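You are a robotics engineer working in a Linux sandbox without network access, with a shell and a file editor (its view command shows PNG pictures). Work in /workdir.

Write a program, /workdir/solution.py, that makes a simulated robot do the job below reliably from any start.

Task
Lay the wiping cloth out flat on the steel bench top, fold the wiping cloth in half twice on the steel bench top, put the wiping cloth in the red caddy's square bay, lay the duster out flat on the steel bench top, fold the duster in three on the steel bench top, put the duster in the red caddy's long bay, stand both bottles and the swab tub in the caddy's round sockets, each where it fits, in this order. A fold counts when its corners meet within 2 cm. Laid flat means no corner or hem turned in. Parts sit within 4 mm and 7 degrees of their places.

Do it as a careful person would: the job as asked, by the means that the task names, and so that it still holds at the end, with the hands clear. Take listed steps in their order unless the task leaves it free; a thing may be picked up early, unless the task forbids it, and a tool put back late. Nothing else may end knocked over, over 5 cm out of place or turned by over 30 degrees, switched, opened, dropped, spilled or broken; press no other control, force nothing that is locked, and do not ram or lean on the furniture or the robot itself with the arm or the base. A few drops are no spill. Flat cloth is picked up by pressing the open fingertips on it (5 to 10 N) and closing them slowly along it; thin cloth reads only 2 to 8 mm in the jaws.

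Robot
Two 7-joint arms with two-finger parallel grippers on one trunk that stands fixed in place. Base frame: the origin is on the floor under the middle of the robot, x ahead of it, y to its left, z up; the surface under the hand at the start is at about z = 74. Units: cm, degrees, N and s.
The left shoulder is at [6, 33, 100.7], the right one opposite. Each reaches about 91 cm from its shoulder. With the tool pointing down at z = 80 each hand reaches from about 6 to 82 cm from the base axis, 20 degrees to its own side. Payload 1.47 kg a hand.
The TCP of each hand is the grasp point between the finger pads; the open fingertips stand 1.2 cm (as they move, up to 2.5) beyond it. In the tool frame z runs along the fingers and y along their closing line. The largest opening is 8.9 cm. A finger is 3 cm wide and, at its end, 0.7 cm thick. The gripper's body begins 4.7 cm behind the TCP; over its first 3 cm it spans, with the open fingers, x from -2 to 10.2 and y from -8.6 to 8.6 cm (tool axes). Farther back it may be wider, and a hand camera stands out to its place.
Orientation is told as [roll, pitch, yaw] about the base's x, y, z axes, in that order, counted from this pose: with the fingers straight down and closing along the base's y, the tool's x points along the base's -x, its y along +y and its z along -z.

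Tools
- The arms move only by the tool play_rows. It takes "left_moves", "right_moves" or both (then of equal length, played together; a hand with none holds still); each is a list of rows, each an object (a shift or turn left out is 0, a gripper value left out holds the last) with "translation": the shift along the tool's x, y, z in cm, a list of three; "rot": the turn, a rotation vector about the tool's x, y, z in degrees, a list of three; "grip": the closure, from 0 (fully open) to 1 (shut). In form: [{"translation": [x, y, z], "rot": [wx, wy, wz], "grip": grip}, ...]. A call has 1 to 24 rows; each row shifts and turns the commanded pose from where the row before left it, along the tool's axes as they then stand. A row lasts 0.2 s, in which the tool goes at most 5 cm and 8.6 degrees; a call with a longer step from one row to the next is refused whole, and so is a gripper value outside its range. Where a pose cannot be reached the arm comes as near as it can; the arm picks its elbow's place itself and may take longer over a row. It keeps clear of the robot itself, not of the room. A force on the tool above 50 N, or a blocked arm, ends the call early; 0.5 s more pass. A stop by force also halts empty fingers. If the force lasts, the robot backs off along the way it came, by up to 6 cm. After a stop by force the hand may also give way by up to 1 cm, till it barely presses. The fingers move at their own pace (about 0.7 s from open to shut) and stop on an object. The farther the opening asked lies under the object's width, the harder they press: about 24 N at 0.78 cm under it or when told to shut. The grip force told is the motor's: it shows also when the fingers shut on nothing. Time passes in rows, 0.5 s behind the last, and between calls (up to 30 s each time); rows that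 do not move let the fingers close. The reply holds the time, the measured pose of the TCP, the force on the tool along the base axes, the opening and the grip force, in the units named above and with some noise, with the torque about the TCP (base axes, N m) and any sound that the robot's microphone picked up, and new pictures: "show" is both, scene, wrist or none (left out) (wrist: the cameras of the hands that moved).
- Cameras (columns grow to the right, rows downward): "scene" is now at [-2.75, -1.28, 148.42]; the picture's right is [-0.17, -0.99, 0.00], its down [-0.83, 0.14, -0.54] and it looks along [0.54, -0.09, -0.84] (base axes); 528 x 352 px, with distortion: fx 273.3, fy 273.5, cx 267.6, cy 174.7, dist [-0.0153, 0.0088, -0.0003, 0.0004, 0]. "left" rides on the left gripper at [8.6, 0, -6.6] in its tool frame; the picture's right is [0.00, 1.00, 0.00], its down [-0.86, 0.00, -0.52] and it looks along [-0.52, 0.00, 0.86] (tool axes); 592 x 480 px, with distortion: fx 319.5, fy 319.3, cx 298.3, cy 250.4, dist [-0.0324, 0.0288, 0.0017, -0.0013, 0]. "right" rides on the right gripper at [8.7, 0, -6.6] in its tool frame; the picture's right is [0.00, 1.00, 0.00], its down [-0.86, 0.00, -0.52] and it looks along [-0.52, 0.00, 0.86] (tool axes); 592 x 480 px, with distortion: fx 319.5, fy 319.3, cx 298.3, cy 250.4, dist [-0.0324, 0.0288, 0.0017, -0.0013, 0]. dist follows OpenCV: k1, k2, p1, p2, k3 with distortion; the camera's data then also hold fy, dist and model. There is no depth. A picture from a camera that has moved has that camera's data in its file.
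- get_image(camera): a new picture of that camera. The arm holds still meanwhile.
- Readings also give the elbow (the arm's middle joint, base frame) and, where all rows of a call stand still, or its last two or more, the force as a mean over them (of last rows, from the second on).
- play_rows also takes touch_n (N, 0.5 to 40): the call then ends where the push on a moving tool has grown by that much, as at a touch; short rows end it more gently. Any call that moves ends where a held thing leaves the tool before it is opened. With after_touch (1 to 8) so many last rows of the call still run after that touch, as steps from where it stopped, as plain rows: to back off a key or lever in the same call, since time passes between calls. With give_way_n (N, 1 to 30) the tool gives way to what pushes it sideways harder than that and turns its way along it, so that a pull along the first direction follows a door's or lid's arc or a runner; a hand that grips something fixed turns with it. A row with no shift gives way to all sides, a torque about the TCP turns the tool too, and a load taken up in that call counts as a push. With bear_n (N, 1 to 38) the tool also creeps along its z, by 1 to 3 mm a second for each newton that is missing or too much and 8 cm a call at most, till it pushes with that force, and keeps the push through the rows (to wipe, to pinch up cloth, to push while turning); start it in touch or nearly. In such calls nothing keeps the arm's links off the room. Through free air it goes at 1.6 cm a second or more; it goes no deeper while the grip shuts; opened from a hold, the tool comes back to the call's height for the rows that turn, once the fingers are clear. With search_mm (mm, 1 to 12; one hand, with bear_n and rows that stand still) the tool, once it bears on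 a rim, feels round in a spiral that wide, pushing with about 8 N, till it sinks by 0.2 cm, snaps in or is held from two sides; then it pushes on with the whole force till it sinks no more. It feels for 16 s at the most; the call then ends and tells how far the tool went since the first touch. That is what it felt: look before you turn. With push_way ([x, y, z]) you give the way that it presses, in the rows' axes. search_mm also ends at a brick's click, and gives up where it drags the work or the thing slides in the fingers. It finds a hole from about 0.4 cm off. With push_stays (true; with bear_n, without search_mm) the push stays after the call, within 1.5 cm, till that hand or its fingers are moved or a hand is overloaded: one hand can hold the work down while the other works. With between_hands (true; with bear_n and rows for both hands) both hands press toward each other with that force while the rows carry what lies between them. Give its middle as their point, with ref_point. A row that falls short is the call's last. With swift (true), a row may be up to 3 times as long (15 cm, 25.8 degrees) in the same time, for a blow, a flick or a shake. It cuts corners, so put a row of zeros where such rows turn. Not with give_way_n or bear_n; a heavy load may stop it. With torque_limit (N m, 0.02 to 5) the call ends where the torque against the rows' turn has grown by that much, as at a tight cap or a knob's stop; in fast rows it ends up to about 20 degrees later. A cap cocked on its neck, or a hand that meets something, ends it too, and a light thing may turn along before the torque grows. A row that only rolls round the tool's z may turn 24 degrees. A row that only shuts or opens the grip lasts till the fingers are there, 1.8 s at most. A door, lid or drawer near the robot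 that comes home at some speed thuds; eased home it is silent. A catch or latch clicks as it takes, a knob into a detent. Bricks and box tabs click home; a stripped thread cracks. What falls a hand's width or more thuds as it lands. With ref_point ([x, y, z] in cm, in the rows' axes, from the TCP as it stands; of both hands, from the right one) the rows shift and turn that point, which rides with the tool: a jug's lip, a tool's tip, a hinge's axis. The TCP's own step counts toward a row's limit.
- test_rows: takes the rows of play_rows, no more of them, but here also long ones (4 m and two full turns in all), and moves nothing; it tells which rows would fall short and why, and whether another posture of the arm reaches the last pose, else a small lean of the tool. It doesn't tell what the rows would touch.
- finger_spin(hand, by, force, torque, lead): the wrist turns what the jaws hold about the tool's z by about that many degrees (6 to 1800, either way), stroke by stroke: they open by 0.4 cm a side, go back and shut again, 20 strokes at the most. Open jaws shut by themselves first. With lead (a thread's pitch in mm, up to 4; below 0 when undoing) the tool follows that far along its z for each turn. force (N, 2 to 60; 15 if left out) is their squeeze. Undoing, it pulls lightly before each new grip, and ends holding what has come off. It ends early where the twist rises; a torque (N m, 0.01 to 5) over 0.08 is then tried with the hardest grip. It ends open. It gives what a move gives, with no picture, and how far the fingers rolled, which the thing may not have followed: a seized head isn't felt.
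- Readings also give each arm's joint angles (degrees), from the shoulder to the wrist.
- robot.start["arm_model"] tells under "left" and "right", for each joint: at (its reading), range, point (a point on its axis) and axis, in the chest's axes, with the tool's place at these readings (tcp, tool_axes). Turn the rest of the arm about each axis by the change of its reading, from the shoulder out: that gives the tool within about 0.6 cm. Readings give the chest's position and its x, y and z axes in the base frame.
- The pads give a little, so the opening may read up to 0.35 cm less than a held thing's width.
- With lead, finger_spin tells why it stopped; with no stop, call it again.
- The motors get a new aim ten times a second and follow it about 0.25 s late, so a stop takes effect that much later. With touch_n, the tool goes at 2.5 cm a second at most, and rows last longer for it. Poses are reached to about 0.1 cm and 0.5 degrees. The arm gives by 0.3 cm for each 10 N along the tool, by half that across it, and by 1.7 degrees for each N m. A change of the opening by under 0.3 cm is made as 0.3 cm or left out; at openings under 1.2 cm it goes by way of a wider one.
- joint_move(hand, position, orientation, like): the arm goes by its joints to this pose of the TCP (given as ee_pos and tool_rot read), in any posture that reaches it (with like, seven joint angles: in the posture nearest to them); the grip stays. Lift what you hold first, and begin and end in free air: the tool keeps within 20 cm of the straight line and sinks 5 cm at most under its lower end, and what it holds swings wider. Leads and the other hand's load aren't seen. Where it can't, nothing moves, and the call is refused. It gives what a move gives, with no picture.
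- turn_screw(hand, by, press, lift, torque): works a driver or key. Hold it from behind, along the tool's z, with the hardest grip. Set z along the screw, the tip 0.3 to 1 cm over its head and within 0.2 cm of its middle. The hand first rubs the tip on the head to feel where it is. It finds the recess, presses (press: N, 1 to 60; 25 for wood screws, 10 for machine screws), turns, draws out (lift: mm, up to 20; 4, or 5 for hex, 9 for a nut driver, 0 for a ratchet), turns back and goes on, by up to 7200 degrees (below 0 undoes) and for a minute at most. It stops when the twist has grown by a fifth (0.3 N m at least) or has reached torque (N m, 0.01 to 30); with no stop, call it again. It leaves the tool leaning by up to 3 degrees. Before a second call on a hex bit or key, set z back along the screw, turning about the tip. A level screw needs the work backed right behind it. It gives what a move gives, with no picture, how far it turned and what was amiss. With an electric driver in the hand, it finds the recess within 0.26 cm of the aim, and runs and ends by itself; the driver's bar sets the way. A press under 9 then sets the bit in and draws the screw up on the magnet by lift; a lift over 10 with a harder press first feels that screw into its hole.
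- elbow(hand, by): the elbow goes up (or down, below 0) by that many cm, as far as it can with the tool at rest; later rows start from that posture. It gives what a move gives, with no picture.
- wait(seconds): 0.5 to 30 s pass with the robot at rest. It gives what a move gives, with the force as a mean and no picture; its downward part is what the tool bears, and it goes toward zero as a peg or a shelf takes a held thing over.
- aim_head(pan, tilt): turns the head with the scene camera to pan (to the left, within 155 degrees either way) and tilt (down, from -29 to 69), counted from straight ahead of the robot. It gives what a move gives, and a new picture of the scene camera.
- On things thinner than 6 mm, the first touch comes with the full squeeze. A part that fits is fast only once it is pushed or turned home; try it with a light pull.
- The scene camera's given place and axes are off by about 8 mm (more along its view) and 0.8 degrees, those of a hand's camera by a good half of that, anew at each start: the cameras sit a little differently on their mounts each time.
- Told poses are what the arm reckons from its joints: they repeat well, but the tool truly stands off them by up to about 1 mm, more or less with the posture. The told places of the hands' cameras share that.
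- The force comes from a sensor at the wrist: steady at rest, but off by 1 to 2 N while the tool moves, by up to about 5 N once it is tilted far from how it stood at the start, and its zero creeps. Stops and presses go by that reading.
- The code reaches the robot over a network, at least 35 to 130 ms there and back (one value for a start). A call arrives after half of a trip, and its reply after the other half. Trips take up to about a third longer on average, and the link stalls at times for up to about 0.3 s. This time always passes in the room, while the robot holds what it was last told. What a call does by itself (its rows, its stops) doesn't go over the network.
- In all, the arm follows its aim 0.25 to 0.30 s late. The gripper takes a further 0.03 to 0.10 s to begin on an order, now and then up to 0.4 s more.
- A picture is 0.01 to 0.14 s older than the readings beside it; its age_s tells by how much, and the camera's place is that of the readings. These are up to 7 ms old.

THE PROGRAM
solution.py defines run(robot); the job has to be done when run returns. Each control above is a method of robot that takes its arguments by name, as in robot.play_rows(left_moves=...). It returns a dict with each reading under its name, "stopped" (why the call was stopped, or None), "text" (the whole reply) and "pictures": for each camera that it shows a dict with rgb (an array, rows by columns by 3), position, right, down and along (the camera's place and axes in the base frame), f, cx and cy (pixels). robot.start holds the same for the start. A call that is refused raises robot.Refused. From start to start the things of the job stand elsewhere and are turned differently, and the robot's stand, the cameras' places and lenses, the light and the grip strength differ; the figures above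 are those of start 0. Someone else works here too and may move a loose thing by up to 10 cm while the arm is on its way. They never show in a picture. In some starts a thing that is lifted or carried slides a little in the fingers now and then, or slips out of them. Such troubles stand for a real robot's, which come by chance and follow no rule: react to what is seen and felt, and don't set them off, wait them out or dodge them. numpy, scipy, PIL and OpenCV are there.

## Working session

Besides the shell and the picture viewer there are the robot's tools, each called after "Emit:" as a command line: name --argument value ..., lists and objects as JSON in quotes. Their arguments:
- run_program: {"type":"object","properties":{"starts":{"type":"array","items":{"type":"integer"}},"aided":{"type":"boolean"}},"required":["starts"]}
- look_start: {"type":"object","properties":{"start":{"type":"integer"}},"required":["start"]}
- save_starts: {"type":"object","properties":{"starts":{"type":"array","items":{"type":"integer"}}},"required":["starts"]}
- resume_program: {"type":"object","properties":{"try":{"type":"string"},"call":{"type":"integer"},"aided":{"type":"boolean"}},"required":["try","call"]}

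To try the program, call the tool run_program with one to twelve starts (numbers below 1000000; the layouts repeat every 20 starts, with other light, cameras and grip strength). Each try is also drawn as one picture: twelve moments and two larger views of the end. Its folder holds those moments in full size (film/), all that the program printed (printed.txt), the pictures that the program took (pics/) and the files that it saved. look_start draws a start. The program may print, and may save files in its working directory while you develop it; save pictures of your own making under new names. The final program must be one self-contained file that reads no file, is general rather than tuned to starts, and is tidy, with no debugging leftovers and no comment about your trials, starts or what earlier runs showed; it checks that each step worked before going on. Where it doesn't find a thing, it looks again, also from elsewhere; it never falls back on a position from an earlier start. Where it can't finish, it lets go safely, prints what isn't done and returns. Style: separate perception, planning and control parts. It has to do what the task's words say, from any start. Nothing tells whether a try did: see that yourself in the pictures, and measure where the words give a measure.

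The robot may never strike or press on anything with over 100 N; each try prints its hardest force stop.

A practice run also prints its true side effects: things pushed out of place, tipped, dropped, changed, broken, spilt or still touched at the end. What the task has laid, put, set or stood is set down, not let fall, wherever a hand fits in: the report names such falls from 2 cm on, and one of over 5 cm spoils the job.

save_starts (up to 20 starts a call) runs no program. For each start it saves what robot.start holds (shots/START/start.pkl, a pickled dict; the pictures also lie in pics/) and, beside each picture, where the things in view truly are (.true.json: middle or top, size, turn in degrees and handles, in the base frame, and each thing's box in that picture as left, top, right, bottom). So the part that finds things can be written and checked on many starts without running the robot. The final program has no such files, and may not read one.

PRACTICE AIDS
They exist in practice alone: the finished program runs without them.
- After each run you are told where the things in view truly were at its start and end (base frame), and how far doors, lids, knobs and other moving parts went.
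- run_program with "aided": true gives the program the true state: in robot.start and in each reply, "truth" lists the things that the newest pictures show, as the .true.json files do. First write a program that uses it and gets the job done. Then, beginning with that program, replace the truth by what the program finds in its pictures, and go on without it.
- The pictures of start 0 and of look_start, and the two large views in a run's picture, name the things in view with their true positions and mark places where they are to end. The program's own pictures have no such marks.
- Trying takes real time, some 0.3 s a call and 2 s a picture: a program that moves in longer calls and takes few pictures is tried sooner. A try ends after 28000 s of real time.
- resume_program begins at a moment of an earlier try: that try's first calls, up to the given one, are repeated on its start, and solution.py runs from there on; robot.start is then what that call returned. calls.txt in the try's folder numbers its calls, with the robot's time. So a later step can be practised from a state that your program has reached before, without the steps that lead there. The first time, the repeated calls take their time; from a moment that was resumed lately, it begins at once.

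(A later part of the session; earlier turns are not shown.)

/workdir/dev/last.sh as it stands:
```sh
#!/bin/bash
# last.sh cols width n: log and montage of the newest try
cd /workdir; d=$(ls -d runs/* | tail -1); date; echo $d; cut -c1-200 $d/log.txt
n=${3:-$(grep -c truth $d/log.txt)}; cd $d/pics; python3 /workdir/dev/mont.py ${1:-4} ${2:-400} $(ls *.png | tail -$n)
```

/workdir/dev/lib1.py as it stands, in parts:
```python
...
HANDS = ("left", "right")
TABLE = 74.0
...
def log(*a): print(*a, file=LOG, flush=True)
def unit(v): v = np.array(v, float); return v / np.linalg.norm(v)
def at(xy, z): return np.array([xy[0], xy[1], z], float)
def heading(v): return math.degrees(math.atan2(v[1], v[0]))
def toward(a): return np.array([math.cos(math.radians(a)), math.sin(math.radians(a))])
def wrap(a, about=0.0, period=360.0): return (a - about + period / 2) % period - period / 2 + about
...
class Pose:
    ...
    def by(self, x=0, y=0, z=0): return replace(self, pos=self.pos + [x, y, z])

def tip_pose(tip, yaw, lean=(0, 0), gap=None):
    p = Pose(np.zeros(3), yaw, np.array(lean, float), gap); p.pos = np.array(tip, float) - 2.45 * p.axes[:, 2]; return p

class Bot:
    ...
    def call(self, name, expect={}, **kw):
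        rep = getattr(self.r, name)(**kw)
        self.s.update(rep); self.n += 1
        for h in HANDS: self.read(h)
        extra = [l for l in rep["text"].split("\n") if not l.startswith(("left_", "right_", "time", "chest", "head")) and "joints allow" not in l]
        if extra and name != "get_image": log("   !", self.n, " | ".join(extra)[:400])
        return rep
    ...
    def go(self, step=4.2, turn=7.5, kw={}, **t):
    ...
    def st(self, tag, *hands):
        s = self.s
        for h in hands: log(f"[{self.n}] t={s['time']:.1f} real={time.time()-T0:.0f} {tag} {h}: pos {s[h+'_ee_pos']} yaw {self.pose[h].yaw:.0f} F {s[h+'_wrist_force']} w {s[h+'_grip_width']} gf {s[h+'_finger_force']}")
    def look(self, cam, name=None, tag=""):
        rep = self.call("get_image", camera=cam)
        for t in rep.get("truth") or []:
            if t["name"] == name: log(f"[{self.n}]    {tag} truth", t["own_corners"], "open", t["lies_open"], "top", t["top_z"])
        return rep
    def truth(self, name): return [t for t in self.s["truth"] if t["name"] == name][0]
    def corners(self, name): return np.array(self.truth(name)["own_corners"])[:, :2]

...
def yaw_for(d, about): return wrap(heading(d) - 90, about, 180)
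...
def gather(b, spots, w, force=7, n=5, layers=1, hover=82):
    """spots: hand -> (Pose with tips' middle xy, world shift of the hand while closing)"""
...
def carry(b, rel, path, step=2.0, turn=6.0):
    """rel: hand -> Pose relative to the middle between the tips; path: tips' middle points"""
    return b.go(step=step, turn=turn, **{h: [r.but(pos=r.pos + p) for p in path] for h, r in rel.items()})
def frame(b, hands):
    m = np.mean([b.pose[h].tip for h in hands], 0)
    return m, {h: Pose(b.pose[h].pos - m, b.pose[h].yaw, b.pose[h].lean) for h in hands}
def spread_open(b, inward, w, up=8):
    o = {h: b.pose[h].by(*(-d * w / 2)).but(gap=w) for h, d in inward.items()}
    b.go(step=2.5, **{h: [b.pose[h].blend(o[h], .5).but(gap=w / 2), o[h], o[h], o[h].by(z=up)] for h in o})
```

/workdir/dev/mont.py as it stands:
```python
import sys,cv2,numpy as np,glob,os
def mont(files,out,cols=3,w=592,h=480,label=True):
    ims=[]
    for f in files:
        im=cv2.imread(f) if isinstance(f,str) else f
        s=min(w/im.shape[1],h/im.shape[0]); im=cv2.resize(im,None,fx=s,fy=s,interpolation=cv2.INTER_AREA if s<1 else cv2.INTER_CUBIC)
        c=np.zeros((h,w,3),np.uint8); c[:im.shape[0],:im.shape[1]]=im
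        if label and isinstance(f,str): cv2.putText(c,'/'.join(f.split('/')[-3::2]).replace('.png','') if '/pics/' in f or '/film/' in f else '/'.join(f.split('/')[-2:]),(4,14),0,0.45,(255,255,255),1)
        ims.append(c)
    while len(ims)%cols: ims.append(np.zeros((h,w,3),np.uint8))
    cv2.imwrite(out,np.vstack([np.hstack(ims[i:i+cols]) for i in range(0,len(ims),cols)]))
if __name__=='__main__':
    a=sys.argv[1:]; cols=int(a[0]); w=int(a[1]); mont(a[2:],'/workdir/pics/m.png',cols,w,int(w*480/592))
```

View /workdir/pics/m.png

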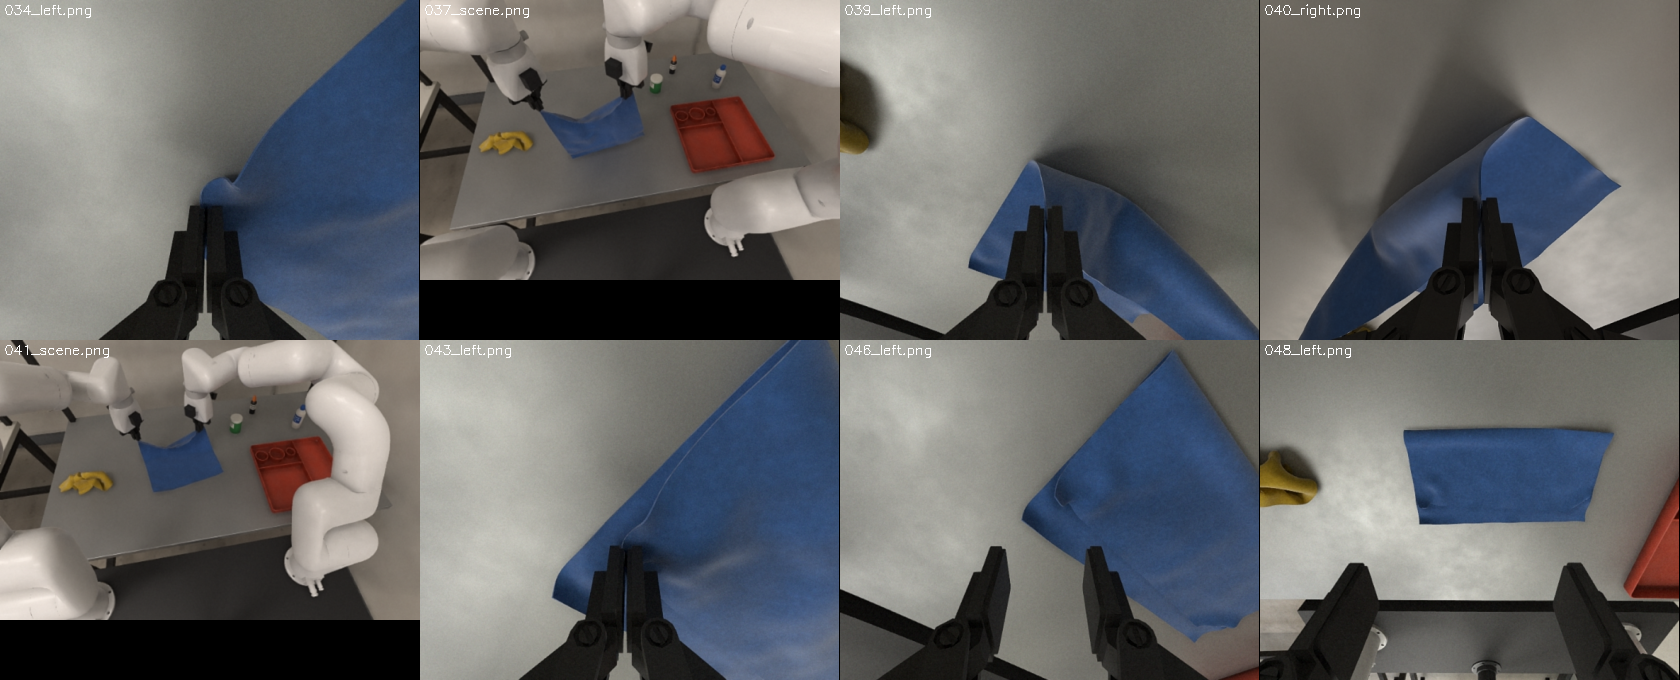

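```bash
cd /workdir && cat > dev/e13.py <<'E'
def run(robot):
    b = Bot(robot); N = "wiping cloth"; w = 4.5; L = 29.6
    C = b.corners(N)
    b.call("joint_move", hand="right", position=[45, -25, 100], orientation=[0, 0, 90], like=[10, 0, 0, 120, 0, 60, 100])
    b.call("joint_move", hand="left", position=[50, 25, 100], orientation=[0, 0, -90], like=[10, 0, 0, 120, 0, 60, 100])
    ex = unit(C[3] - C[0] + C[2] - C[1]); ey = unit(C[0] - C[1] + C[3] - C[2])
    M = {"left": C[0] + L / 2 * unit(C[3] - C[0]) - 2.5 * ey, "right": C[1] + L / 2 * unit(C[2] - C[1]) + 2.5 * ey}; Y = {"left": yaw_for(ex, 270), "right": yaw_for(ex, 90)}
    gather(b, {h: (Pose(M[h], Y[h]), (0, 0)) for h in M}, w); b.look("left", N, "pinched")
    m, rel = frame(b, HANDS); G = (L - w) / 2; d = np.array([ey[1], -ey[0]]) * -1
    P = lambda s, z: at(m[:2] + s * d, TABLE + z)
    carry(b, rel, [P(0, G - 2)], step=2); carry(b, rel, [P(0, G + 2.5)] * 8, step=1); b.st("hung", *HANDS); b.look("scene", N, "hung"); b.look("left", N, "hung")
    carry(b, rel, [P(0.7, G + 1.2), P(2.5, G - 0.5), P(G + 3, 1.5), P(G + 5, 0.8)], step=1.2); b.st("down", *HANDS); b.look("left", N, "down")
    spread_open(b, {h: d * 0 for h in M}, 3.5); b.look("left", N, "released")
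    b.go(left=Pose(at([50, 5], 102), 180, gap=8.9), right=Pose(at([40, -30], 100), 180, gap=8.9)); b.look("left", N, "fold 1")
    log("CALL", b.n)
E
cat dev/lib1.py dev/e13.py > solution.py
```

```text
(no output)
```

Emit:
resume_program --try "004_start0" --call 19 --aided true

```text
start 0: the program ran to its end; ended at 78 s after 15 calls; force stops 0; side effects: none; picture: runs/017_start0/film.png
truly, at the start (base frame, cm): wiping cloth middle [32.4, 20.4, 75.8], its own corners [[28.6, 28.5, 74.2], [30.3, 18.9, 74.1], [39.1, 6.9, 74.1], [39.1, 27.9, 74.1]], 34% lying open; steel bench top top [56.0, -10.0, 74.0], turned -90.0 degrees; red caddy's square bay top [34.4, -38.0, 74.4], turned -90.0 degrees; duster middle [56.7, 19.1, 75.8], its own corners [[55.7, 29.6, 74.5], [56.5, 20.4, 74.1], [58.2, 7.1, 74.1], [54.9, 22.5, 77.9]], 24% lying open; red caddy's long bay top [40.5, -54.1, 74.4], turned -90.0 degrees; degreaser bottle middle [67.1, -54.5, 79.8], turned -174.0 degrees; swab tub middle [69.4, -25.1, 77.8], turned 173.0 degrees; primer bottle middle [79.9, -36.3, 79.0], turned -106.0 degrees; caddy middle [40.5, -44.5, 75.5], turned -90.0 degrees
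truly, at the end (base frame, cm): wiping cloth middle [43.1, 5.0, 74.2], its own corners [[49.4, 20.4, 74.1], [49.9, -9.2, 74.1], [50.1, -9.9, 74.2], [49.5, 19.5, 74.2]], 51% lying open; steel bench top top [56.0, -10.0, 74.0], turned -90.0 degrees; red caddy's square bay top [34.4, -38.0, 74.4], turned -90.0 degrees; duster middle [50.8, 40.4, 76.0], its own corners [[50.6, 51.4, 74.4], [47.9, 41.6, 74.1], [52.4, 33.8, 74.2], [48.9, 44.2, 77.5]], 20% lying open; red caddy's long bay top [40.5, -54.1, 74.4], turned -90.0 degrees; swab tub middle [69.4, -25.1, 77.8], turned 173.0 degrees; primer bottle middle [79.9, -36.3, 79.0], turned -106.0 degrees; caddy middle [40.5, -44.5, 75.5], turned -90.0 degrees
```

```bash
cd /workdir && dev/last.sh 3 420 6
```

```text
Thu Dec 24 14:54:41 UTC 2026
runs/017_start0
[4] t=61.0 real=24 pinched left: pos [54.16, 16.97, 76.61] yaw 268 F [0.1, -0.9, 6.4] w 0.26 gf 18.9
[4] t=61.0 real=24 pinched right: pos [54.37, -7.14, 76.55] yaw 88 F [-0.7, -0.8, 6.4] w 0.26 gf 17.4
[5]    pinched truth [[41.2, 20.4, 74.1], [41.4, -9.2, 74.1], [67.0, -10.1, 74.1], [66.8, 19.4, 74.1]] open 0.89 top 76.0
[7] t=66.1 real=40 hung left: pos [54.22, 16.95, 91.47] yaw 267 F [0.2, 0.0, -0.1] w 0.26 gf 19.6
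[7] t=66.1 real=40 hung right: pos [54.4, -7.15, 91.41] yaw 88 F [0.0, -0.4, -0.2] w 0.26 gf 17.7
[8]    hung truth [[54.1, 20.1, 75.7], [53.4, -9.2, 75.8], [55.6, -9.8, 76.0], [54.4, 19.3, 76.4]] open 0.09 top 90.4
[9]    hung truth [[54.1, 20.1, 75.7], [53.4, -9.2, 75.8], [55.6, -9.8, 76.0], [54.4, 19.3, 76.4]] open 0.09 top 90.4
[10] t=71.3 real=58 down left: pos [36.61, 16.83, 77.29] yaw 267 F [0.5, -0.1, 0.4] w 0.26 gf 18.6
[10] t=71.3 real=58 down right: pos [36.89, -7.22, 77.27] yaw 88 F [0.0, -0.3, 0.4] w 0.26 gf 17.0
[11]    down truth [[49.4, 20.4, 74.1], [49.9, -9.2, 74.1], [50.1, -9.9, 74.2], [49.4, 19.5, 74.3]] open 0.49 top 76.2
[13]    released truth [[49.4, 20.4, 74.1], [49.9, -9.2, 74.1], [50.1, -9.9, 74.2], [49.5, 19.5, 74.2]] open 0.51 top 75.3
[15]    fold 1 truth [[49.4, 20.4, 74.1], [49.9, -9.2, 74.1], [50.1, -9.9, 74.2], [49.5, 19.5, 74.2]] open 0.51 top 75.3
CALL 15
```

View /workdir/pics/m.png

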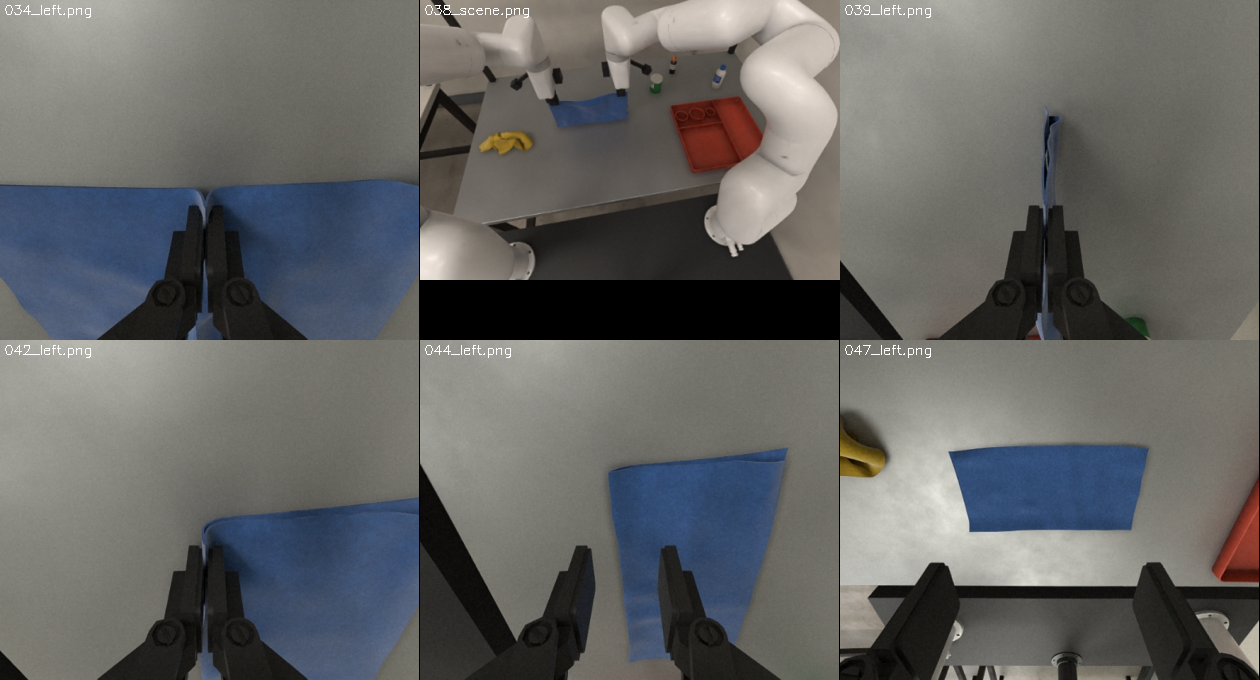

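```bash
cd /workdir && cat > dev/e14.py <<'E'
def run(robot):
    b = Bot(robot); N = "wiping cloth"; w = 4.5; L = 29.6; H = ("right",)
    C = b.corners(N)
    ey = unit(C[0] - C[1] + C[3] - C[2]); ex = np.array([ey[1], -ey[0]])
    M = C.mean(0) - 7.3 * ex
    b.go(left=Pose(at([45, 35], 102), 180), right=Pose(at(M, 95), 180))
    gather(b, {"right": (Pose(M, yaw_for(ey, 180)), (0, 0))}, w, force=14, layers=2); b.look("right", N, "pinched")
    m, rel = frame(b, H); G = (L - w) / 2; d = -ey
    P = lambda s, z: at(m[:2] + s * d, TABLE + z)
    carry(b, rel, [P(0, G - 2)], step=2); carry(b, rel, [P(0, G + 3.5)] * 8, step=1); b.st("hung", *H); b.look("scene", N, "hung"); b.look("right", N, "hung")
    carry(b, rel, [P(0.7, G + 2.2), P(2.5, G + 0.3), P(G + 3, 1.9), P(G + 5, 1.1)], step=1.2); b.st("down", *H); b.look("right", N, "down")
    spread_open(b, {"right": d * 0}, 3.5); b.look("right", N, "released")
    b.go(right=Pose(at(m[:2] + 10 * d + [5, 0], 95), 180, gap=8.9)); b.look("right", N, "fold 2")
    log("CALL", b.n)
E
cat dev/lib1.py dev/e14.py > solution.py
```

```text
(no output)
```

Emit:
resume_program --try "017_start0" --call 34 --aided true

```text
start 0: the program ran to its end; ended at 103 s after 14 calls; force stops 0; side effects: none; picture: runs/018_start0/film.png
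truly, at the start (base frame, cm): wiping cloth middle [32.4, 20.4, 75.8], its own corners [[28.6, 28.5, 74.2], [30.3, 18.9, 74.1], [39.1, 6.9, 74.1], [39.1, 27.9, 74.1]], 34% lying open; steel bench top top [56.0, -10.0, 74.0], turned -90.0 degrees; red caddy's square bay top [34.4, -38.0, 74.4], turned -90.0 degrees; duster middle [56.7, 19.1, 75.8], its own corners [[55.7, 29.6, 74.5], [56.5, 20.4, 74.1], [58.2, 7.1, 74.1], [54.9, 22.5, 77.9]], 24% lying open; red caddy's long bay top [40.5, -54.1, 74.4], turned -90.0 degrees; degreaser bottle middle [67.1, -54.5, 79.8], turned -174.0 degrees; swab tub middle [69.4, -25.1, 77.8], turned 173.0 degrees; primer bottle middle [79.9, -36.3, 79.0], turned -106.0 degrees; caddy middle [40.5, -44.5, 75.5], turned -90.0 degrees
truly, at the end (base frame, cm): wiping cloth middle [42.7, -6.6, 74.5], its own corners [[47.9, 2.1, 74.1], [48.3, 1.5, 74.2], [49.4, -0.2, 74.5], [46.7, 1.7, 74.6]], 27% lying open; steel bench top top [56.0, -10.0, 74.0], turned -90.0 degrees; red caddy's square bay top [34.4, -38.0, 74.4], turned -90.0 degrees; duster middle [50.8, 40.4, 76.0], its own corners [[50.6, 51.4, 74.4], [47.9, 41.6, 74.1], [52.4, 33.8, 74.2], [48.9, 44.2, 77.5]], 20% lying open; red caddy's long bay top [40.5, -54.1, 74.4], turned -90.0 degrees; degreaser bottle middle [67.1, -54.5, 79.8], turned -174.0 degrees; swab tub middle [69.4, -25.1, 77.8], turned 173.0 degrees; primer bottle middle [79.9, -36.3, 79.0], turned -106.0 degrees; caddy middle [40.5, -44.5, 75.5], turned -90.0 degrees
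```

```bash
cd /workdir && dev/last.sh 3 420 6
```

```text
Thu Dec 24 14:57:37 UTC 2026
runs/018_start0
[3] t=87.0 real=86 pinched right: pos [42.71, 5.31, 76.6] yaw 181 F [0.2, -0.9, 15.0] w 0.35 gf 24.1
[4]    pinched truth [[48.7, 19.2, 74.1], [49.7, -7.7, 74.1], [49.8, -8.1, 74.2], [48.3, 18.1, 74.3]] open 0.44 top 77.6
   short right [42.7  5.3 87. ] 181 [42.48  5.12 85.99] 181
[6] t=92.5 real=104 hung right: pos [42.69, 5.3, 92.49] yaw 181 F [-0.1, -0.4, -0.1] w 0.35 gf 23.8
[7]    hung truth [[47.7, 6.6, 75.6], [48.3, 4.6, 76.1], [49.1, 3.4, 76.5], [47.3, 6.8, 77.0]] open 0.07 top 92.1
[8]    hung truth [[47.7, 6.6, 75.6], [48.3, 4.5, 76.1], [49.1, 3.3, 76.5], [47.4, 6.7, 77.0]] open 0.07 top 92.1
[9] t=97.9 real=124 down right: pos [43.2, -12.34, 77.67] yaw 181 F [0.4, -0.3, 0.4] w 0.35 gf 23.6
[10]    down truth [[47.9, 2.1, 74.1], [48.3, 1.5, 74.2], [49.4, -0.2, 74.5], [46.6, 1.7, 74.6]] open 0.24 top 77.6
[12]    released truth [[47.9, 2.1, 74.1], [48.3, 1.5, 74.2], [49.4, -0.2, 74.5], [46.7, 1.7, 74.6]] open 0.27 top 77.5
[14]    fold 2 truth [[47.9, 2.1, 74.1], [48.3, 1.5, 74.2], [49.4, -0.2, 74.5], [46.7, 1.7, 74.6]] open 0.27 top 77.5
CALL 14
```

View /workdir/pics/m.png

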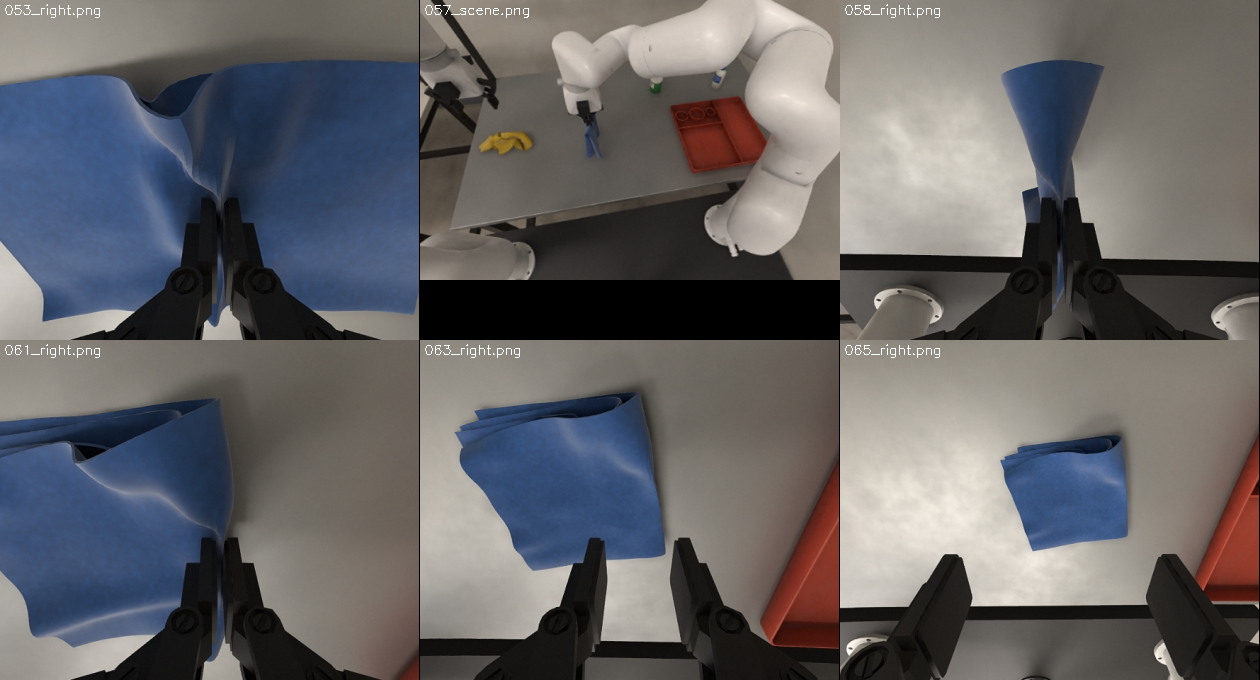

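```bash
cd /workdir && cat > dev/e15.py <<'E'
def run(robot):
    b = Bot(robot); N = "wiping cloth"
    b.go(left=Pose(at([45, 35], 102), 180), right=Pose(at([45, 5], 95), 180)); b.look("right")
    for w, F, n in [(4.5, 7, 5), (4.5, 14, 12), (4.5, 28, 5), (6.5, 7, 7), (6.5, 14, 7), (6.5, 28, 7), (8.9, 7, 9), (8.9, 14, 9), (8.9, 28, 9), (4.5, 14, 5)]:
        C = b.corners(N)
        ey = unit(C[0] - C[1] + C[3] - C[2]); ex = np.array([ey[1], -ey[0]]); M = C.mean(0) - 2.8 * ex
        gather(b, {"right": (Pose(M, yaw_for(ey, 180)), (0, 0))}, w, force=F, layers=2, n=n, hover=79); b.look("right")
        D = b.corners(N); log(w, F, n, "moved", ((D - C) @ ey).round(1), "top", b.truth(N)["top_z"])
        b.go(right=b.pose["right"].by(z=1.0))
        g = 1 - (w + .3) / 8.9
        b.call("play_rows", bear_n=F, right_moves=[{}] * 4 + [{"grip": max(0, 1 - (1 - g) * i / n)} for i in range(1, n + 1)] + [{}])
        b.go(right=b.pose["right"].by(z=6)); b.look("right")
        D = b.corners(N); log("    back", ((D - C) @ ey).round(1), "top", b.truth(N)["top_z"])
E
cat dev/lib1.py dev/e15.py > solution.py
```

```text
(no output)
```

Emit:
resume_program --try "017_start0" --call 34 --aided true

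```text
start 0: the program ran to its end; ended at 350 s after 72 calls; force stops 0; side effects: none; picture: runs/019_start0/film.png
truly, at the start (base frame, cm): wiping cloth middle [32.4, 20.4, 75.8], its own corners [[28.6, 28.5, 74.2], [30.3, 18.9, 74.1], [39.1, 6.9, 74.1], [39.1, 27.9, 74.1]], 34% lying open; steel bench top top [56.0, -10.0, 74.0], turned -90.0 degrees; red caddy's square bay top [34.4, -38.0, 74.4], turned -90.0 degrees; duster middle [56.7, 19.1, 75.8], its own corners [[55.7, 29.6, 74.5], [56.5, 20.4, 74.1], [58.2, 7.1, 74.1], [54.9, 22.5, 77.9]], 24% lying open; red caddy's long bay top [40.5, -54.1, 74.4], turned -90.0 degrees; degreaser bottle middle [67.1, -54.5, 79.8], turned -174.0 degrees; swab tub middle [69.4, -25.1, 77.8], turned 173.0 degrees; primer bottle middle [79.9, -36.3, 79.0], turned -106.0 degrees; caddy middle [40.5, -44.5, 75.5], turned -90.0 degrees
truly, at the end (base frame, cm): wiping cloth middle [46.4, 5.7, 74.8], its own corners [[53.4, 13.8, 74.1], [51.8, -3.5, 74.1], [51.9, -3.8, 74.3], [52.6, 12.9, 74.3]], 29% lying open; steel bench top top [56.0, -10.0, 74.0], turned -90.0 degrees; red caddy's square bay top [34.4, -38.0, 74.4], turned -90.0 degrees; duster middle [50.8, 40.4, 76.0], its own corners [[50.6, 51.4, 74.4], [47.9, 41.6, 74.1], [52.4, 33.8, 74.2], [48.9, 44.2, 77.5]], 20% lying open; swab tub middle [69.4, -25.1, 77.8], turned 173.0 degrees
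```

```bash
cd /workdir && dev/last.sh 5 340 20 | grep -v short | sed 's/pos.*yaw//'
```

```text
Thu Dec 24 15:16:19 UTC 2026
runs/019_start0
[4] t=90.3 real=36 pinched right:  181 F [0.6, -0.3, 5.5] w 0.26 gf 9.9
4.5 7 5 moved [-0.7  2.3  2.5 -1.8] top 77.6
    back [ 0.5  0.7  0.9 -0.5] top 75.6
[11] t=102.8 real=76 pinched right:  183 F [-0.4, 0.8, 13.6] w 0.38 gf 23.7
4.5 14 12 moved [-1.7  2.2  2.4 -1.7] top 78.0
   ! 15 stopped in row 2 (right hand): the held thing left the tool; the commanded pose is now the measured one
    back [-1.   0.8  1.  -1.1] top 76.1
[18] t=115.0 real=114 pinched right:  183 F [-1.1, -5.4, 27.9] w 0.38 gf 24.1
4.5 28 5 moved [-1.3  2.4  2.5 -1.3] top 77.2
   ! 22 stopped in row 2 (right hand): the held thing left the tool; the commanded pose is now the measured one
    back [-1.1  2.2  2.4 -1. ] top 77.8
[25] t=133.2 real=179 pinched right:  184 F [-0.3, -1.6, 7.0] w 0.9 gf 3.0
6.5 7 7 moved [-3.   3.4  3.2 -3. ] top 79.4
    back [ 0.6  0.1 -0.2  0.7] top 77.9
[32] t=145.3 real=218 pinched right:  184 F [0.3, -1.8, 14.6] w 0.99 gf 23.6
6.5 14 7 moved [-2.6  3.1  3.2 -2.9] top 78.7
    back [ 0.5 -1.  -0.9  0.5] top 77.5
[39] t=181.7 real=319 pinched right:  183 F [-3.1, -2.9, 31.8] w 1.02 gf 23.0
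6.5 28 7 moved [-2.3  3.8  3.7 -2.3] top 78.5
   ! 43 stopped in row 2 (right hand): the held thing left the tool; the commanded pose is now the measured one
    back [-2.9  2.8  2.8 -3. ] top 77.6
[46] t=210.2 real=420 pinched right:  182 F [0.8, -0.1, 6.1] w 1.09 gf 22.0
8.9 7 9 moved [-3.5  3.4  3.4 -3.3] top 78.7
    back [ 0.4 -1.1 -1.2  0.7] top 76.8
[53] t=229.5 real=494 pinched right:  181 F [0.1, -0.2, 13.6] w 0.8 gf 23.8
8.9 14 9 moved [-3.8  4.   3.9 -3.8] top 78.6
    back [ 0.2 -0.3 -0.3  0.2] top 76.6
[60] t=289.3 real=745 pinched right:  179 F [-4.7, -1.1, 28.9] w 9.12 gf 5.6
8.9 28 9 moved [-3.7  5.1  5.2 -3.2] top 77.7
   ! 64 stopped in row 2 (right hand): the held thing left the tool; the commanded pose is now the measured one
    back [-3.1  3.3  3.3 -2.7] top 77.4
[67] t=339.4 real=991 pinched right:  180 F [0.4, 1.9, 14.2] w 1.28 gf 22.4
4.5 14 5 moved [-1.6  0.9  0.8 -1.4] top 77.5
   ! 71 stopped in row 2 (right hand): the held thing left the tool; the commanded pose is now the measured one
    back [-0.8 -1.8 -1.8 -0.5] top 77.7
```

View /workdir/pics/m.png

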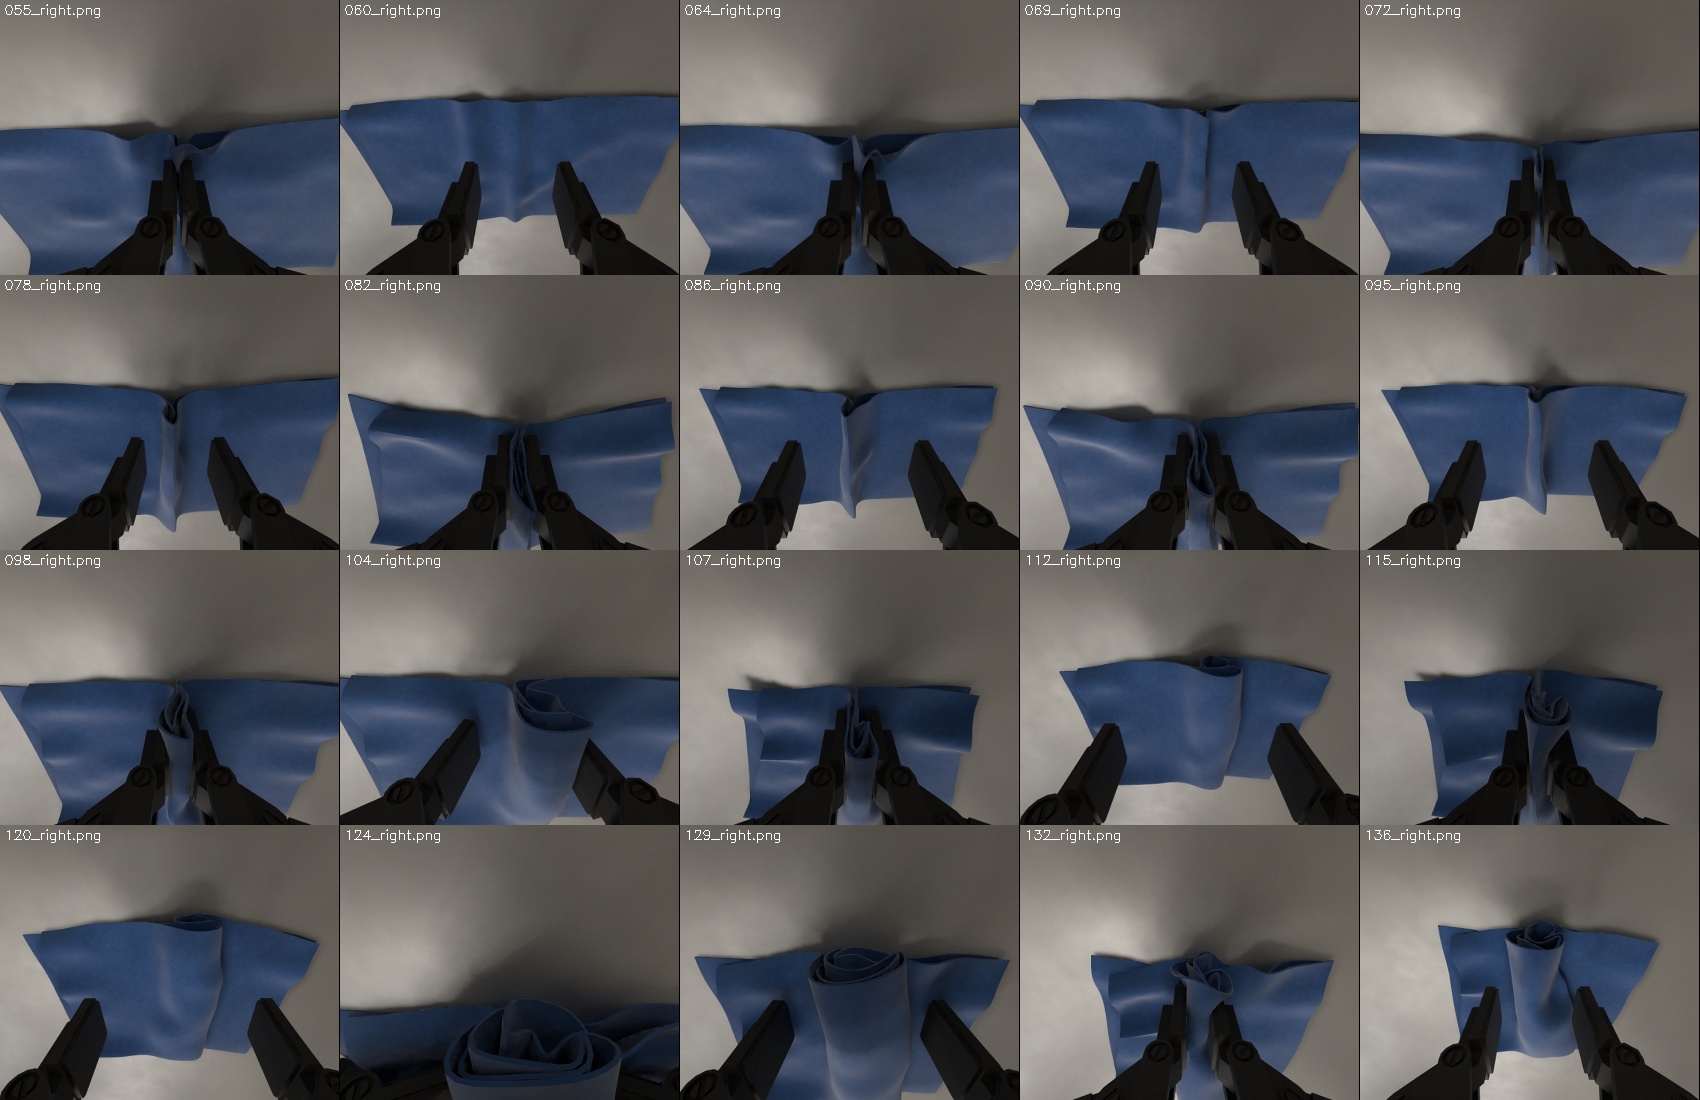

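```bash
cd /workdir && cat dev/kin.py && python3 - <<'E'
import pickle
s=pickle.load(open('shots/0/start.pkl','rb'))
import json
for h in ('left','right'):
    m=s['arm_model'][h]
    print(h, json.dumps(m)[:1500])
E
```

```text
import numpy as np, pickle
from scipy.spatial.transform import Rotation as Rot
class Kin:
    def __init__(s, m, chest):
        s.at=np.radians(m['at']); s.lim=np.radians(m['range']); s.p=np.array(m['point'])+chest; s.a=np.array(m['axis']); s.a/=np.linalg.norm(s.a,axis=1)[:,None]
        s.tcp=np.array(m['tcp'])+chest; s.R=np.array(m['tool_axes']).T
    def fk(s,q):
        R=np.eye(3); t=np.zeros(3); P=[];A=[]
        for i in range(7):
            P.append(R@s.p[i]+t); A.append(R@s.a[i])
            Ri=Rot.from_rotvec(s.a[i]*(q[i]-s.at[i])).as_matrix()
            t=R@(s.p[i]-Ri@s.p[i])+t; R=R@Ri
        return R@s.tcp+t, R@s.R, np.array(P), np.array(A)
    def ik(s,p,R,q=None):
        q=s.at.copy() if q is None else q.copy()
        for _ in range(80):
            x,X,P,A=s.fk(q); e=np.r_[p-x,30*Rot.from_matrix(R@X.T).as_rotvec()]
            if np.linalg.norm(e)<.05: break
            J=np.r_[np.cross(A,x-P).T,30*A.T]
            dq=J.T@np.linalg.solve(J@J.T+4*np.eye(6),e); dq*=min(1,.3/np.abs(dq).max())
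            q=np.clip(q+dq,s.lim[:,0],s.lim[:,1])
        return q,np.linalg.norm(e)
if __name__=='__main__':
    st=pickle.load(open('shots/0/start.pkl','rb'))
    k=Kin(st['arm_model']['left'],np.array(st['chest position']))
    D=np.diag([-1.,1,-1])
    x,X,P,A=k.fk(k.at); print(P, x)
    print('links',np.linalg.norm(P[3]-P[0]),np.linalg.norm(P[4]-P[3]),np.linalg.norm(P[6]-P[4]),np.linalg.norm(x-P[6]))
    for tilt in [0,15,30,45,60]:
      for z in [76.5,85,95,105,115,125]:
        R=Rot.from_euler('y',-tilt,degrees=True).as_matrix()@D
        ok=[r for r in range(10,100,2) if k.ik(np.array([6+r,33,z]),R)[1]<.2]
        print(tilt,z,min(ok),max(ok))
left {"at": [27.68, -5.28, 2.14, 114.93, 0.23, 70.34, -150.4], "range": [[-175.0, 175.0], [-116.0, 118.0], [-175.0, 175.0], [-3.0, 181.0], [-175.0, 175.0], [-95.0, 178.0], [-175.0, 175.0]], "point": [[6.0, 33.0, 0.0], [6.0, 33.0, 0.0], [3.61, 34.25, 29.18], [8.15, 31.65, 29.66], [38.4, 14.33, 25.44], [38.4, 14.33, 25.44], [45.0, 10.56, 15.74]], "axis": [[0.0, 0.0, -1.0], [0.4645, 0.8855, 0.0], [0.0815, -0.0428, -0.9958], [0.4972, 0.8676, 0.0034], [-0.8176, 0.4673, 0.3364], [0.496, 0.8683, -0.0004], [0.0001, 0.0003, 1.0]], "slides": [false, false, false, false, false, false, false], "tcp": [45.0, 10.55, 0.76], "tool_axes": [[-1.0, 0.0025, 0.0001], [0.0025, 1.0, -0.0003], [-0.0001, -0.0003, -1.0]]}
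right {"at": [-14.81, -18.71, -33.98, 112.73, -10.42, 83.14, 133.92], "range": [[-175.0, 175.0], [-116.0, 118.0], [-175.0, 175.0], [-3.0, 181.0], [-175.0, 175.0], [-95.0, 178.0], [-175.0, 175.0]], "point": [[6.0, -33.0, 0.0], [6.0, -33.0, 0.0], [-3.09, -30.6, 27.75], [0.15, -34.49, 29.15], [23.36, -60.62, 32.58], [23.36, -60.62, 32.58], [28.62, -66.09, 22.87]], "axis": [[0.0, 0.0, 1.0], [0.2557, 0.9668, 0.0], [-0.3101, 0.082, 0.9472], [0.7238, 0.6664, 0.1792], [0.6884, -0.7152, -0.1207], [0.7205, 0.6935, -0.0004], [-0.0011, 0.0006, -1.0]], "slides": [false, false, false, false, false, false, false], "tcp": [28.6, -66.08, 7.89], "tool_axes": [[-1.0, 0.0003, 0.0011], [0.0003, 1.0, 0.0006], [-0.0011, 0.0006, -1.0]]}
```

View /workdir/runs/017_start0/film.png

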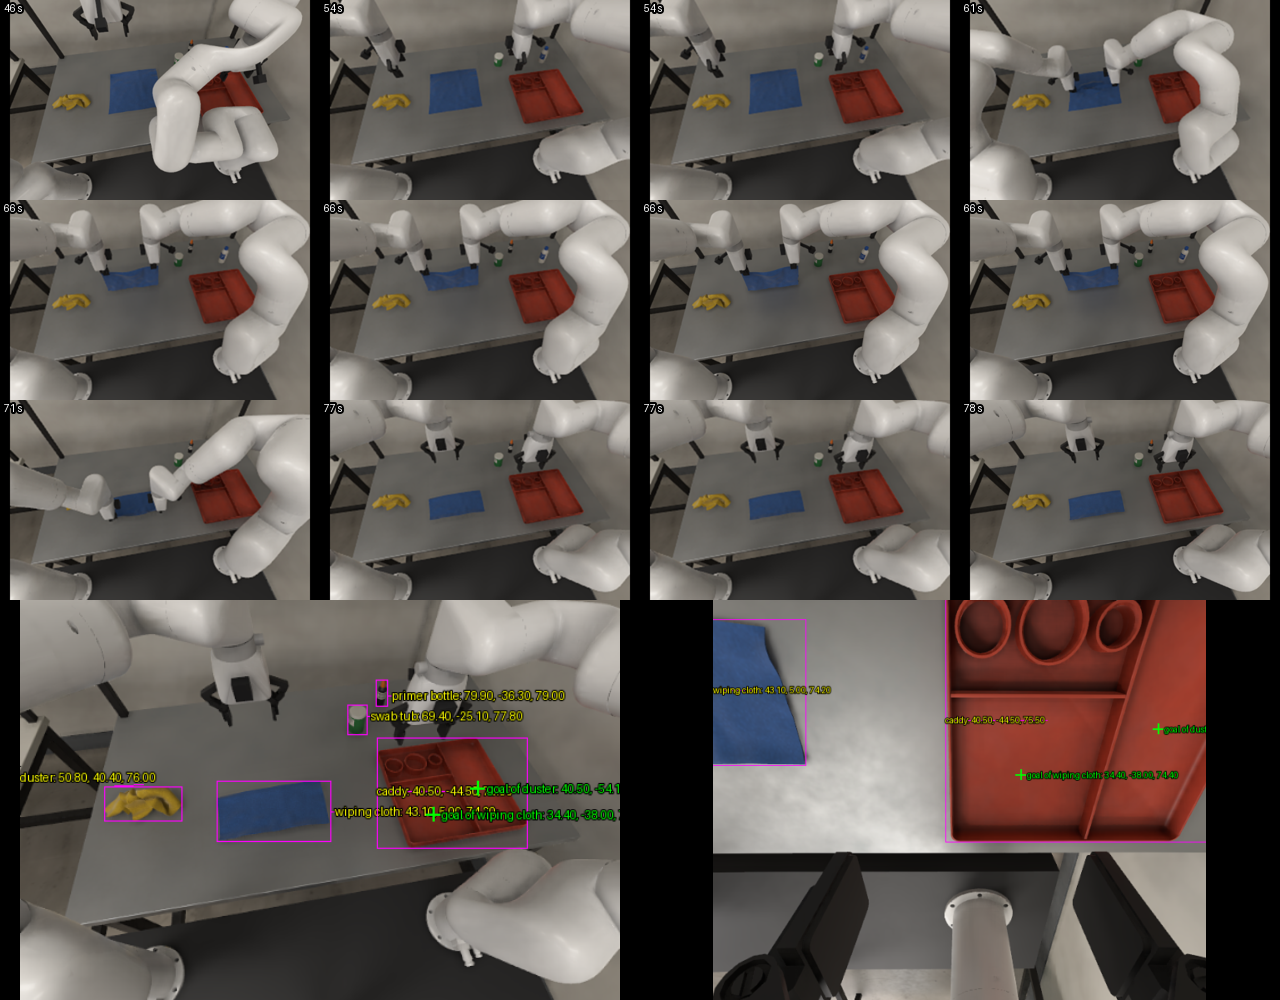

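```bash
cd /workdir && cat >> dev/lib1.py <<'E'

def pair(mid, z, s, half, lean=0, inward=False, gap=None):
    u = toward(s)
    return {"left": tip_pose(at(mid + half * u, z), s + 180, -lean * u, gap), "right": tip_pose(at(mid - half * u, z), s + (180 if inward else 0), lean * u, gap)}
def run_pairs(b, seq, **k): return b.go(**k, **{h: [p[h] for p in seq] for h in HANDS})
def mid_fold(b, N, mid, s0, half, G, s1, spine, d, w=4.5, force=7, layers=1, lean=0, inward=False, lift=2.5):
    P = pair(mid, 0, s0, half, lean, inward)
    gather(b, {h: (Pose(P[h].tip, P[h].yaw, P[h].lean), (0, 0)) for h in HANDS}, w, force=force, layers=layers); b.look("left", N, "pinched")
    Q = lambda m, z, s=s1: pair(m, TABLE + z, s, half, lean, inward)
    run_pairs(b, [Q(mid, 4, s0)], step=2)
    start = spine - d * (G + 5)
    run_pairs(b, [Q(mid, G + lift, s0), Q(start, G + lift)] + [Q(start, G + lift)] * 6, step=1.5, turn=5); b.st("hung", *HANDS); b.look("scene", N, "hung")
    e = 0.3 * (layers - 1)
    run_pairs(b, [Q(start + d * u, z + e) for u, z in [(0.7, G + 1.2), (2.5, G - .5), (G + 3, 1.5), (G + 5, .8)]], step=1.2); b.look("left", N, "down")
    spread_open(b, {h: d * 0 for h in HANDS}, 3.5)
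E
cat > dev/e16.py <<'E'
def run(robot):
    b = Bot(robot); N = "wiping cloth"; w = 4.5; L = 29.6
    C = b.corners(N)
    b.call("joint_move", hand="right", position=[45, -25, 100], orientation=[0, 0, -90], like=[10, 0, 0, 120, 0, 60, -60])
    b.call("joint_move", hand="left", position=[50, 25, 100], orientation=[0, 0, -90], like=[10, 0, 0, 120, 0, 60, 100])
    A = C[0] + L / 2 * unit(C[3] - C[0]); B = C[1] + L / 2 * unit(C[2] - C[1]); G = (L - w) / 2
    mid_fold(b, N, (A + B) / 2, heading(A - B), 12.2, G, 20, np.array([45., 14]), toward(110), inward=True)
    b.go(left=Pose(at([50, 12], 102), 180, gap=8.9), right=Pose(at([40, -25], 100), 180, gap=8.9)); b.look("left", N, "fold 1")
    log("CALL", b.n)
    C = b.corners(N); e = C[0] - C[1] + C[3] - C[2]; s = wrap(heading(e) + 90, 100, 180); mid = C.mean(0) + 7.3 * toward(s)
    run_pairs(b, [pair(mid, 92, s, 12, 12, gap=4.5)])
    mid_fold(b, N, mid, s, 4.8, G, 90, np.array([40., 5]), toward(180), force=13, layers=2, lean=12)
    b.go(left=Pose(at([45, 35], 100), 180, gap=8.9), right=Pose(at([50, 5], 95), 180, gap=8.9)); b.look("right", N, "fold 2")
    log("CALL", b.n)
E
cat dev/lib1.py dev/e16.py > solution.py
```

```text
(no output)
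```

Emit:
resume_program --try "004_start0" --call 19 --aided true

```text
start 0: the program ran to its end; ended at 120 s after 26 calls; force stops 0; side effects: none; picture: runs/020_start0/film.png
truly, at the start (base frame, cm): wiping cloth middle [32.4, 20.4, 75.8], its own corners [[28.6, 28.5, 74.2], [30.3, 18.9, 74.1], [39.1, 6.9, 74.1], [39.1, 27.9, 74.1]], 34% lying open; steel bench top top [56.0, -10.0, 74.0], turned -90.0 degrees; red caddy's square bay top [34.4, -38.0, 74.4], turned -90.0 degrees; duster middle [56.7, 19.1, 75.8], its own corners [[55.7, 29.6, 74.5], [56.5, 20.4, 74.1], [58.2, 7.1, 74.1], [54.9, 22.5, 77.9]], 24% lying open; red caddy's long bay top [40.5, -54.1, 74.4], turned -90.0 degrees; degreaser bottle middle [67.1, -54.5, 79.8], turned -174.0 degrees; swab tub middle [69.4, -25.1, 77.8], turned 173.0 degrees; primer bottle middle [79.9, -36.3, 79.0], turned -106.0 degrees; caddy middle [40.5, -44.5, 75.5], turned -90.0 degrees
truly, at the end (base frame, cm): wiping cloth middle [46.1, 3.9, 74.7], its own corners [[55.4, -1.6, 74.1], [51.1, -2.4, 75.3], [51.6, -3.4, 74.3], [52.0, -2.8, 75.2]], 27% lying open; steel bench top top [56.0, -10.0, 74.0], turned -90.0 degrees; red caddy's square bay top [34.4, -38.0, 74.4], turned -90.0 degrees; duster middle [50.8, 40.4, 76.0], its own corners [[50.6, 51.4, 74.4], [47.9, 41.6, 74.1], [52.4, 33.8, 74.2], [48.9, 44.2, 77.5]], 20% lying open; red caddy's long bay top [40.5, -54.1, 74.4], turned -90.0 degrees; degreaser bottle middle [67.1, -54.5, 79.8], turned -174.0 degrees; swab tub middle [69.4, -25.1, 77.8], turned 173.0 degrees; primer bottle middle [79.9, -36.3, 79.0], turned -106.0 degrees
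```

```bash
cd /workdir && dev/last.sh 4 420 8
```

```text
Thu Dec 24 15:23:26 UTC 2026
runs/020_start0
[4] t=67.0 real=50 pinched left: pos [54.12, 17.1, 76.62] yaw 271 F [0.1, 0.0, 6.8] w 0.26 gf 12.3
[4] t=67.0 real=50 pinched right: pos [54.56, -7.2, 76.58] yaw 271 F [1.0, -0.8, 6.9] w 0.29 gf 11.9
[5]    pinched truth [[41.2, 20.3, 74.1], [41.6, -9.3, 74.1], [66.0, -10.7, 74.1], [66.6, 18.8, 74.1]] open 0.87 top 76.1
[8] t=75.4 real=87 hung left: pos [62.46, 1.66, 91.52] yaw 200 F [0.2, 0.0, 0.1] w 0.26 gf 12.5
[8] t=75.4 real=87 hung right: pos [39.54, -6.7, 91.55] yaw 200 F [0.0, -0.5, 0.2] w 0.26 gf 11.5
[9]    hung truth [[65.0, 3.1, 75.7], [37.1, -5.6, 76.0], [36.0, -8.1, 77.3], [63.5, 2.3, 76.4]] open 0.1 top 90.5
[11]    down truth [[63.5, 7.5, 74.1], [36.3, -0.7, 74.1], [33.9, -2.1, 74.1], [61.8, 6.7, 74.1]] open 0.48 top 76.3
[14]    fold 1 truth [[63.5, 7.5, 74.1], [36.4, -0.8, 74.1], [33.9, -2.2, 74.1], [61.8, 6.7, 74.1]] open 0.51 top 75.8
CALL 14
[17] t=100.5 real=175 pinched left: pos [45.36, 14.47, 76.84] yaw 287 F [-1.6, -0.2, 13.3] w 0.35 gf 23.9
[17] t=100.5 real=175 pinched right: pos [48.42, 5.2, 76.9] yaw 107 F [-2.1, -2.0, 13.0] w 0.83 gf 2.7
[18]    pinched truth [[62.4, 7.4, 74.1], [38.9, -0.5, 74.1], [36.2, -1.8, 74.1], [60.0, 6.3, 74.1]] open 0.44 top 76.4
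   short right [48.3  4.7 80.4] 107 [48.08  4.64 79.63] 108
[20] t=107.6 real=223 hung left: pos [57.57, 10.32, 91.3] yaw 270 F [-1.7, -2.8, -0.2] w 0.35 gf 23.7
[20] t=107.6 real=223 hung right: pos [57.69, -0.4, 91.41] yaw 90 F [0.2, 2.2, 0.1] w 0.29 gf 14.6
[21]    hung truth [[59.7, -0.6, 74.1], [58.0, -1.6, 77.1], [56.2, -2.8, 75.6], [58.7, -1.9, 77.6]] open 0.09 top 90.2
[23]    down truth [[54.7, -2.0, 74.1], [50.2, -2.5, 75.1], [51.0, -3.5, 74.3], [51.1, -3.1, 75.2]] open 0.24 top 76.6
[26]    fold 2 truth [[55.4, -1.6, 74.1], [51.1, -2.4, 75.3], [51.6, -3.4, 74.3], [52.0, -2.8, 75.2]] open 0.27 top 76.6
CALL 26
```

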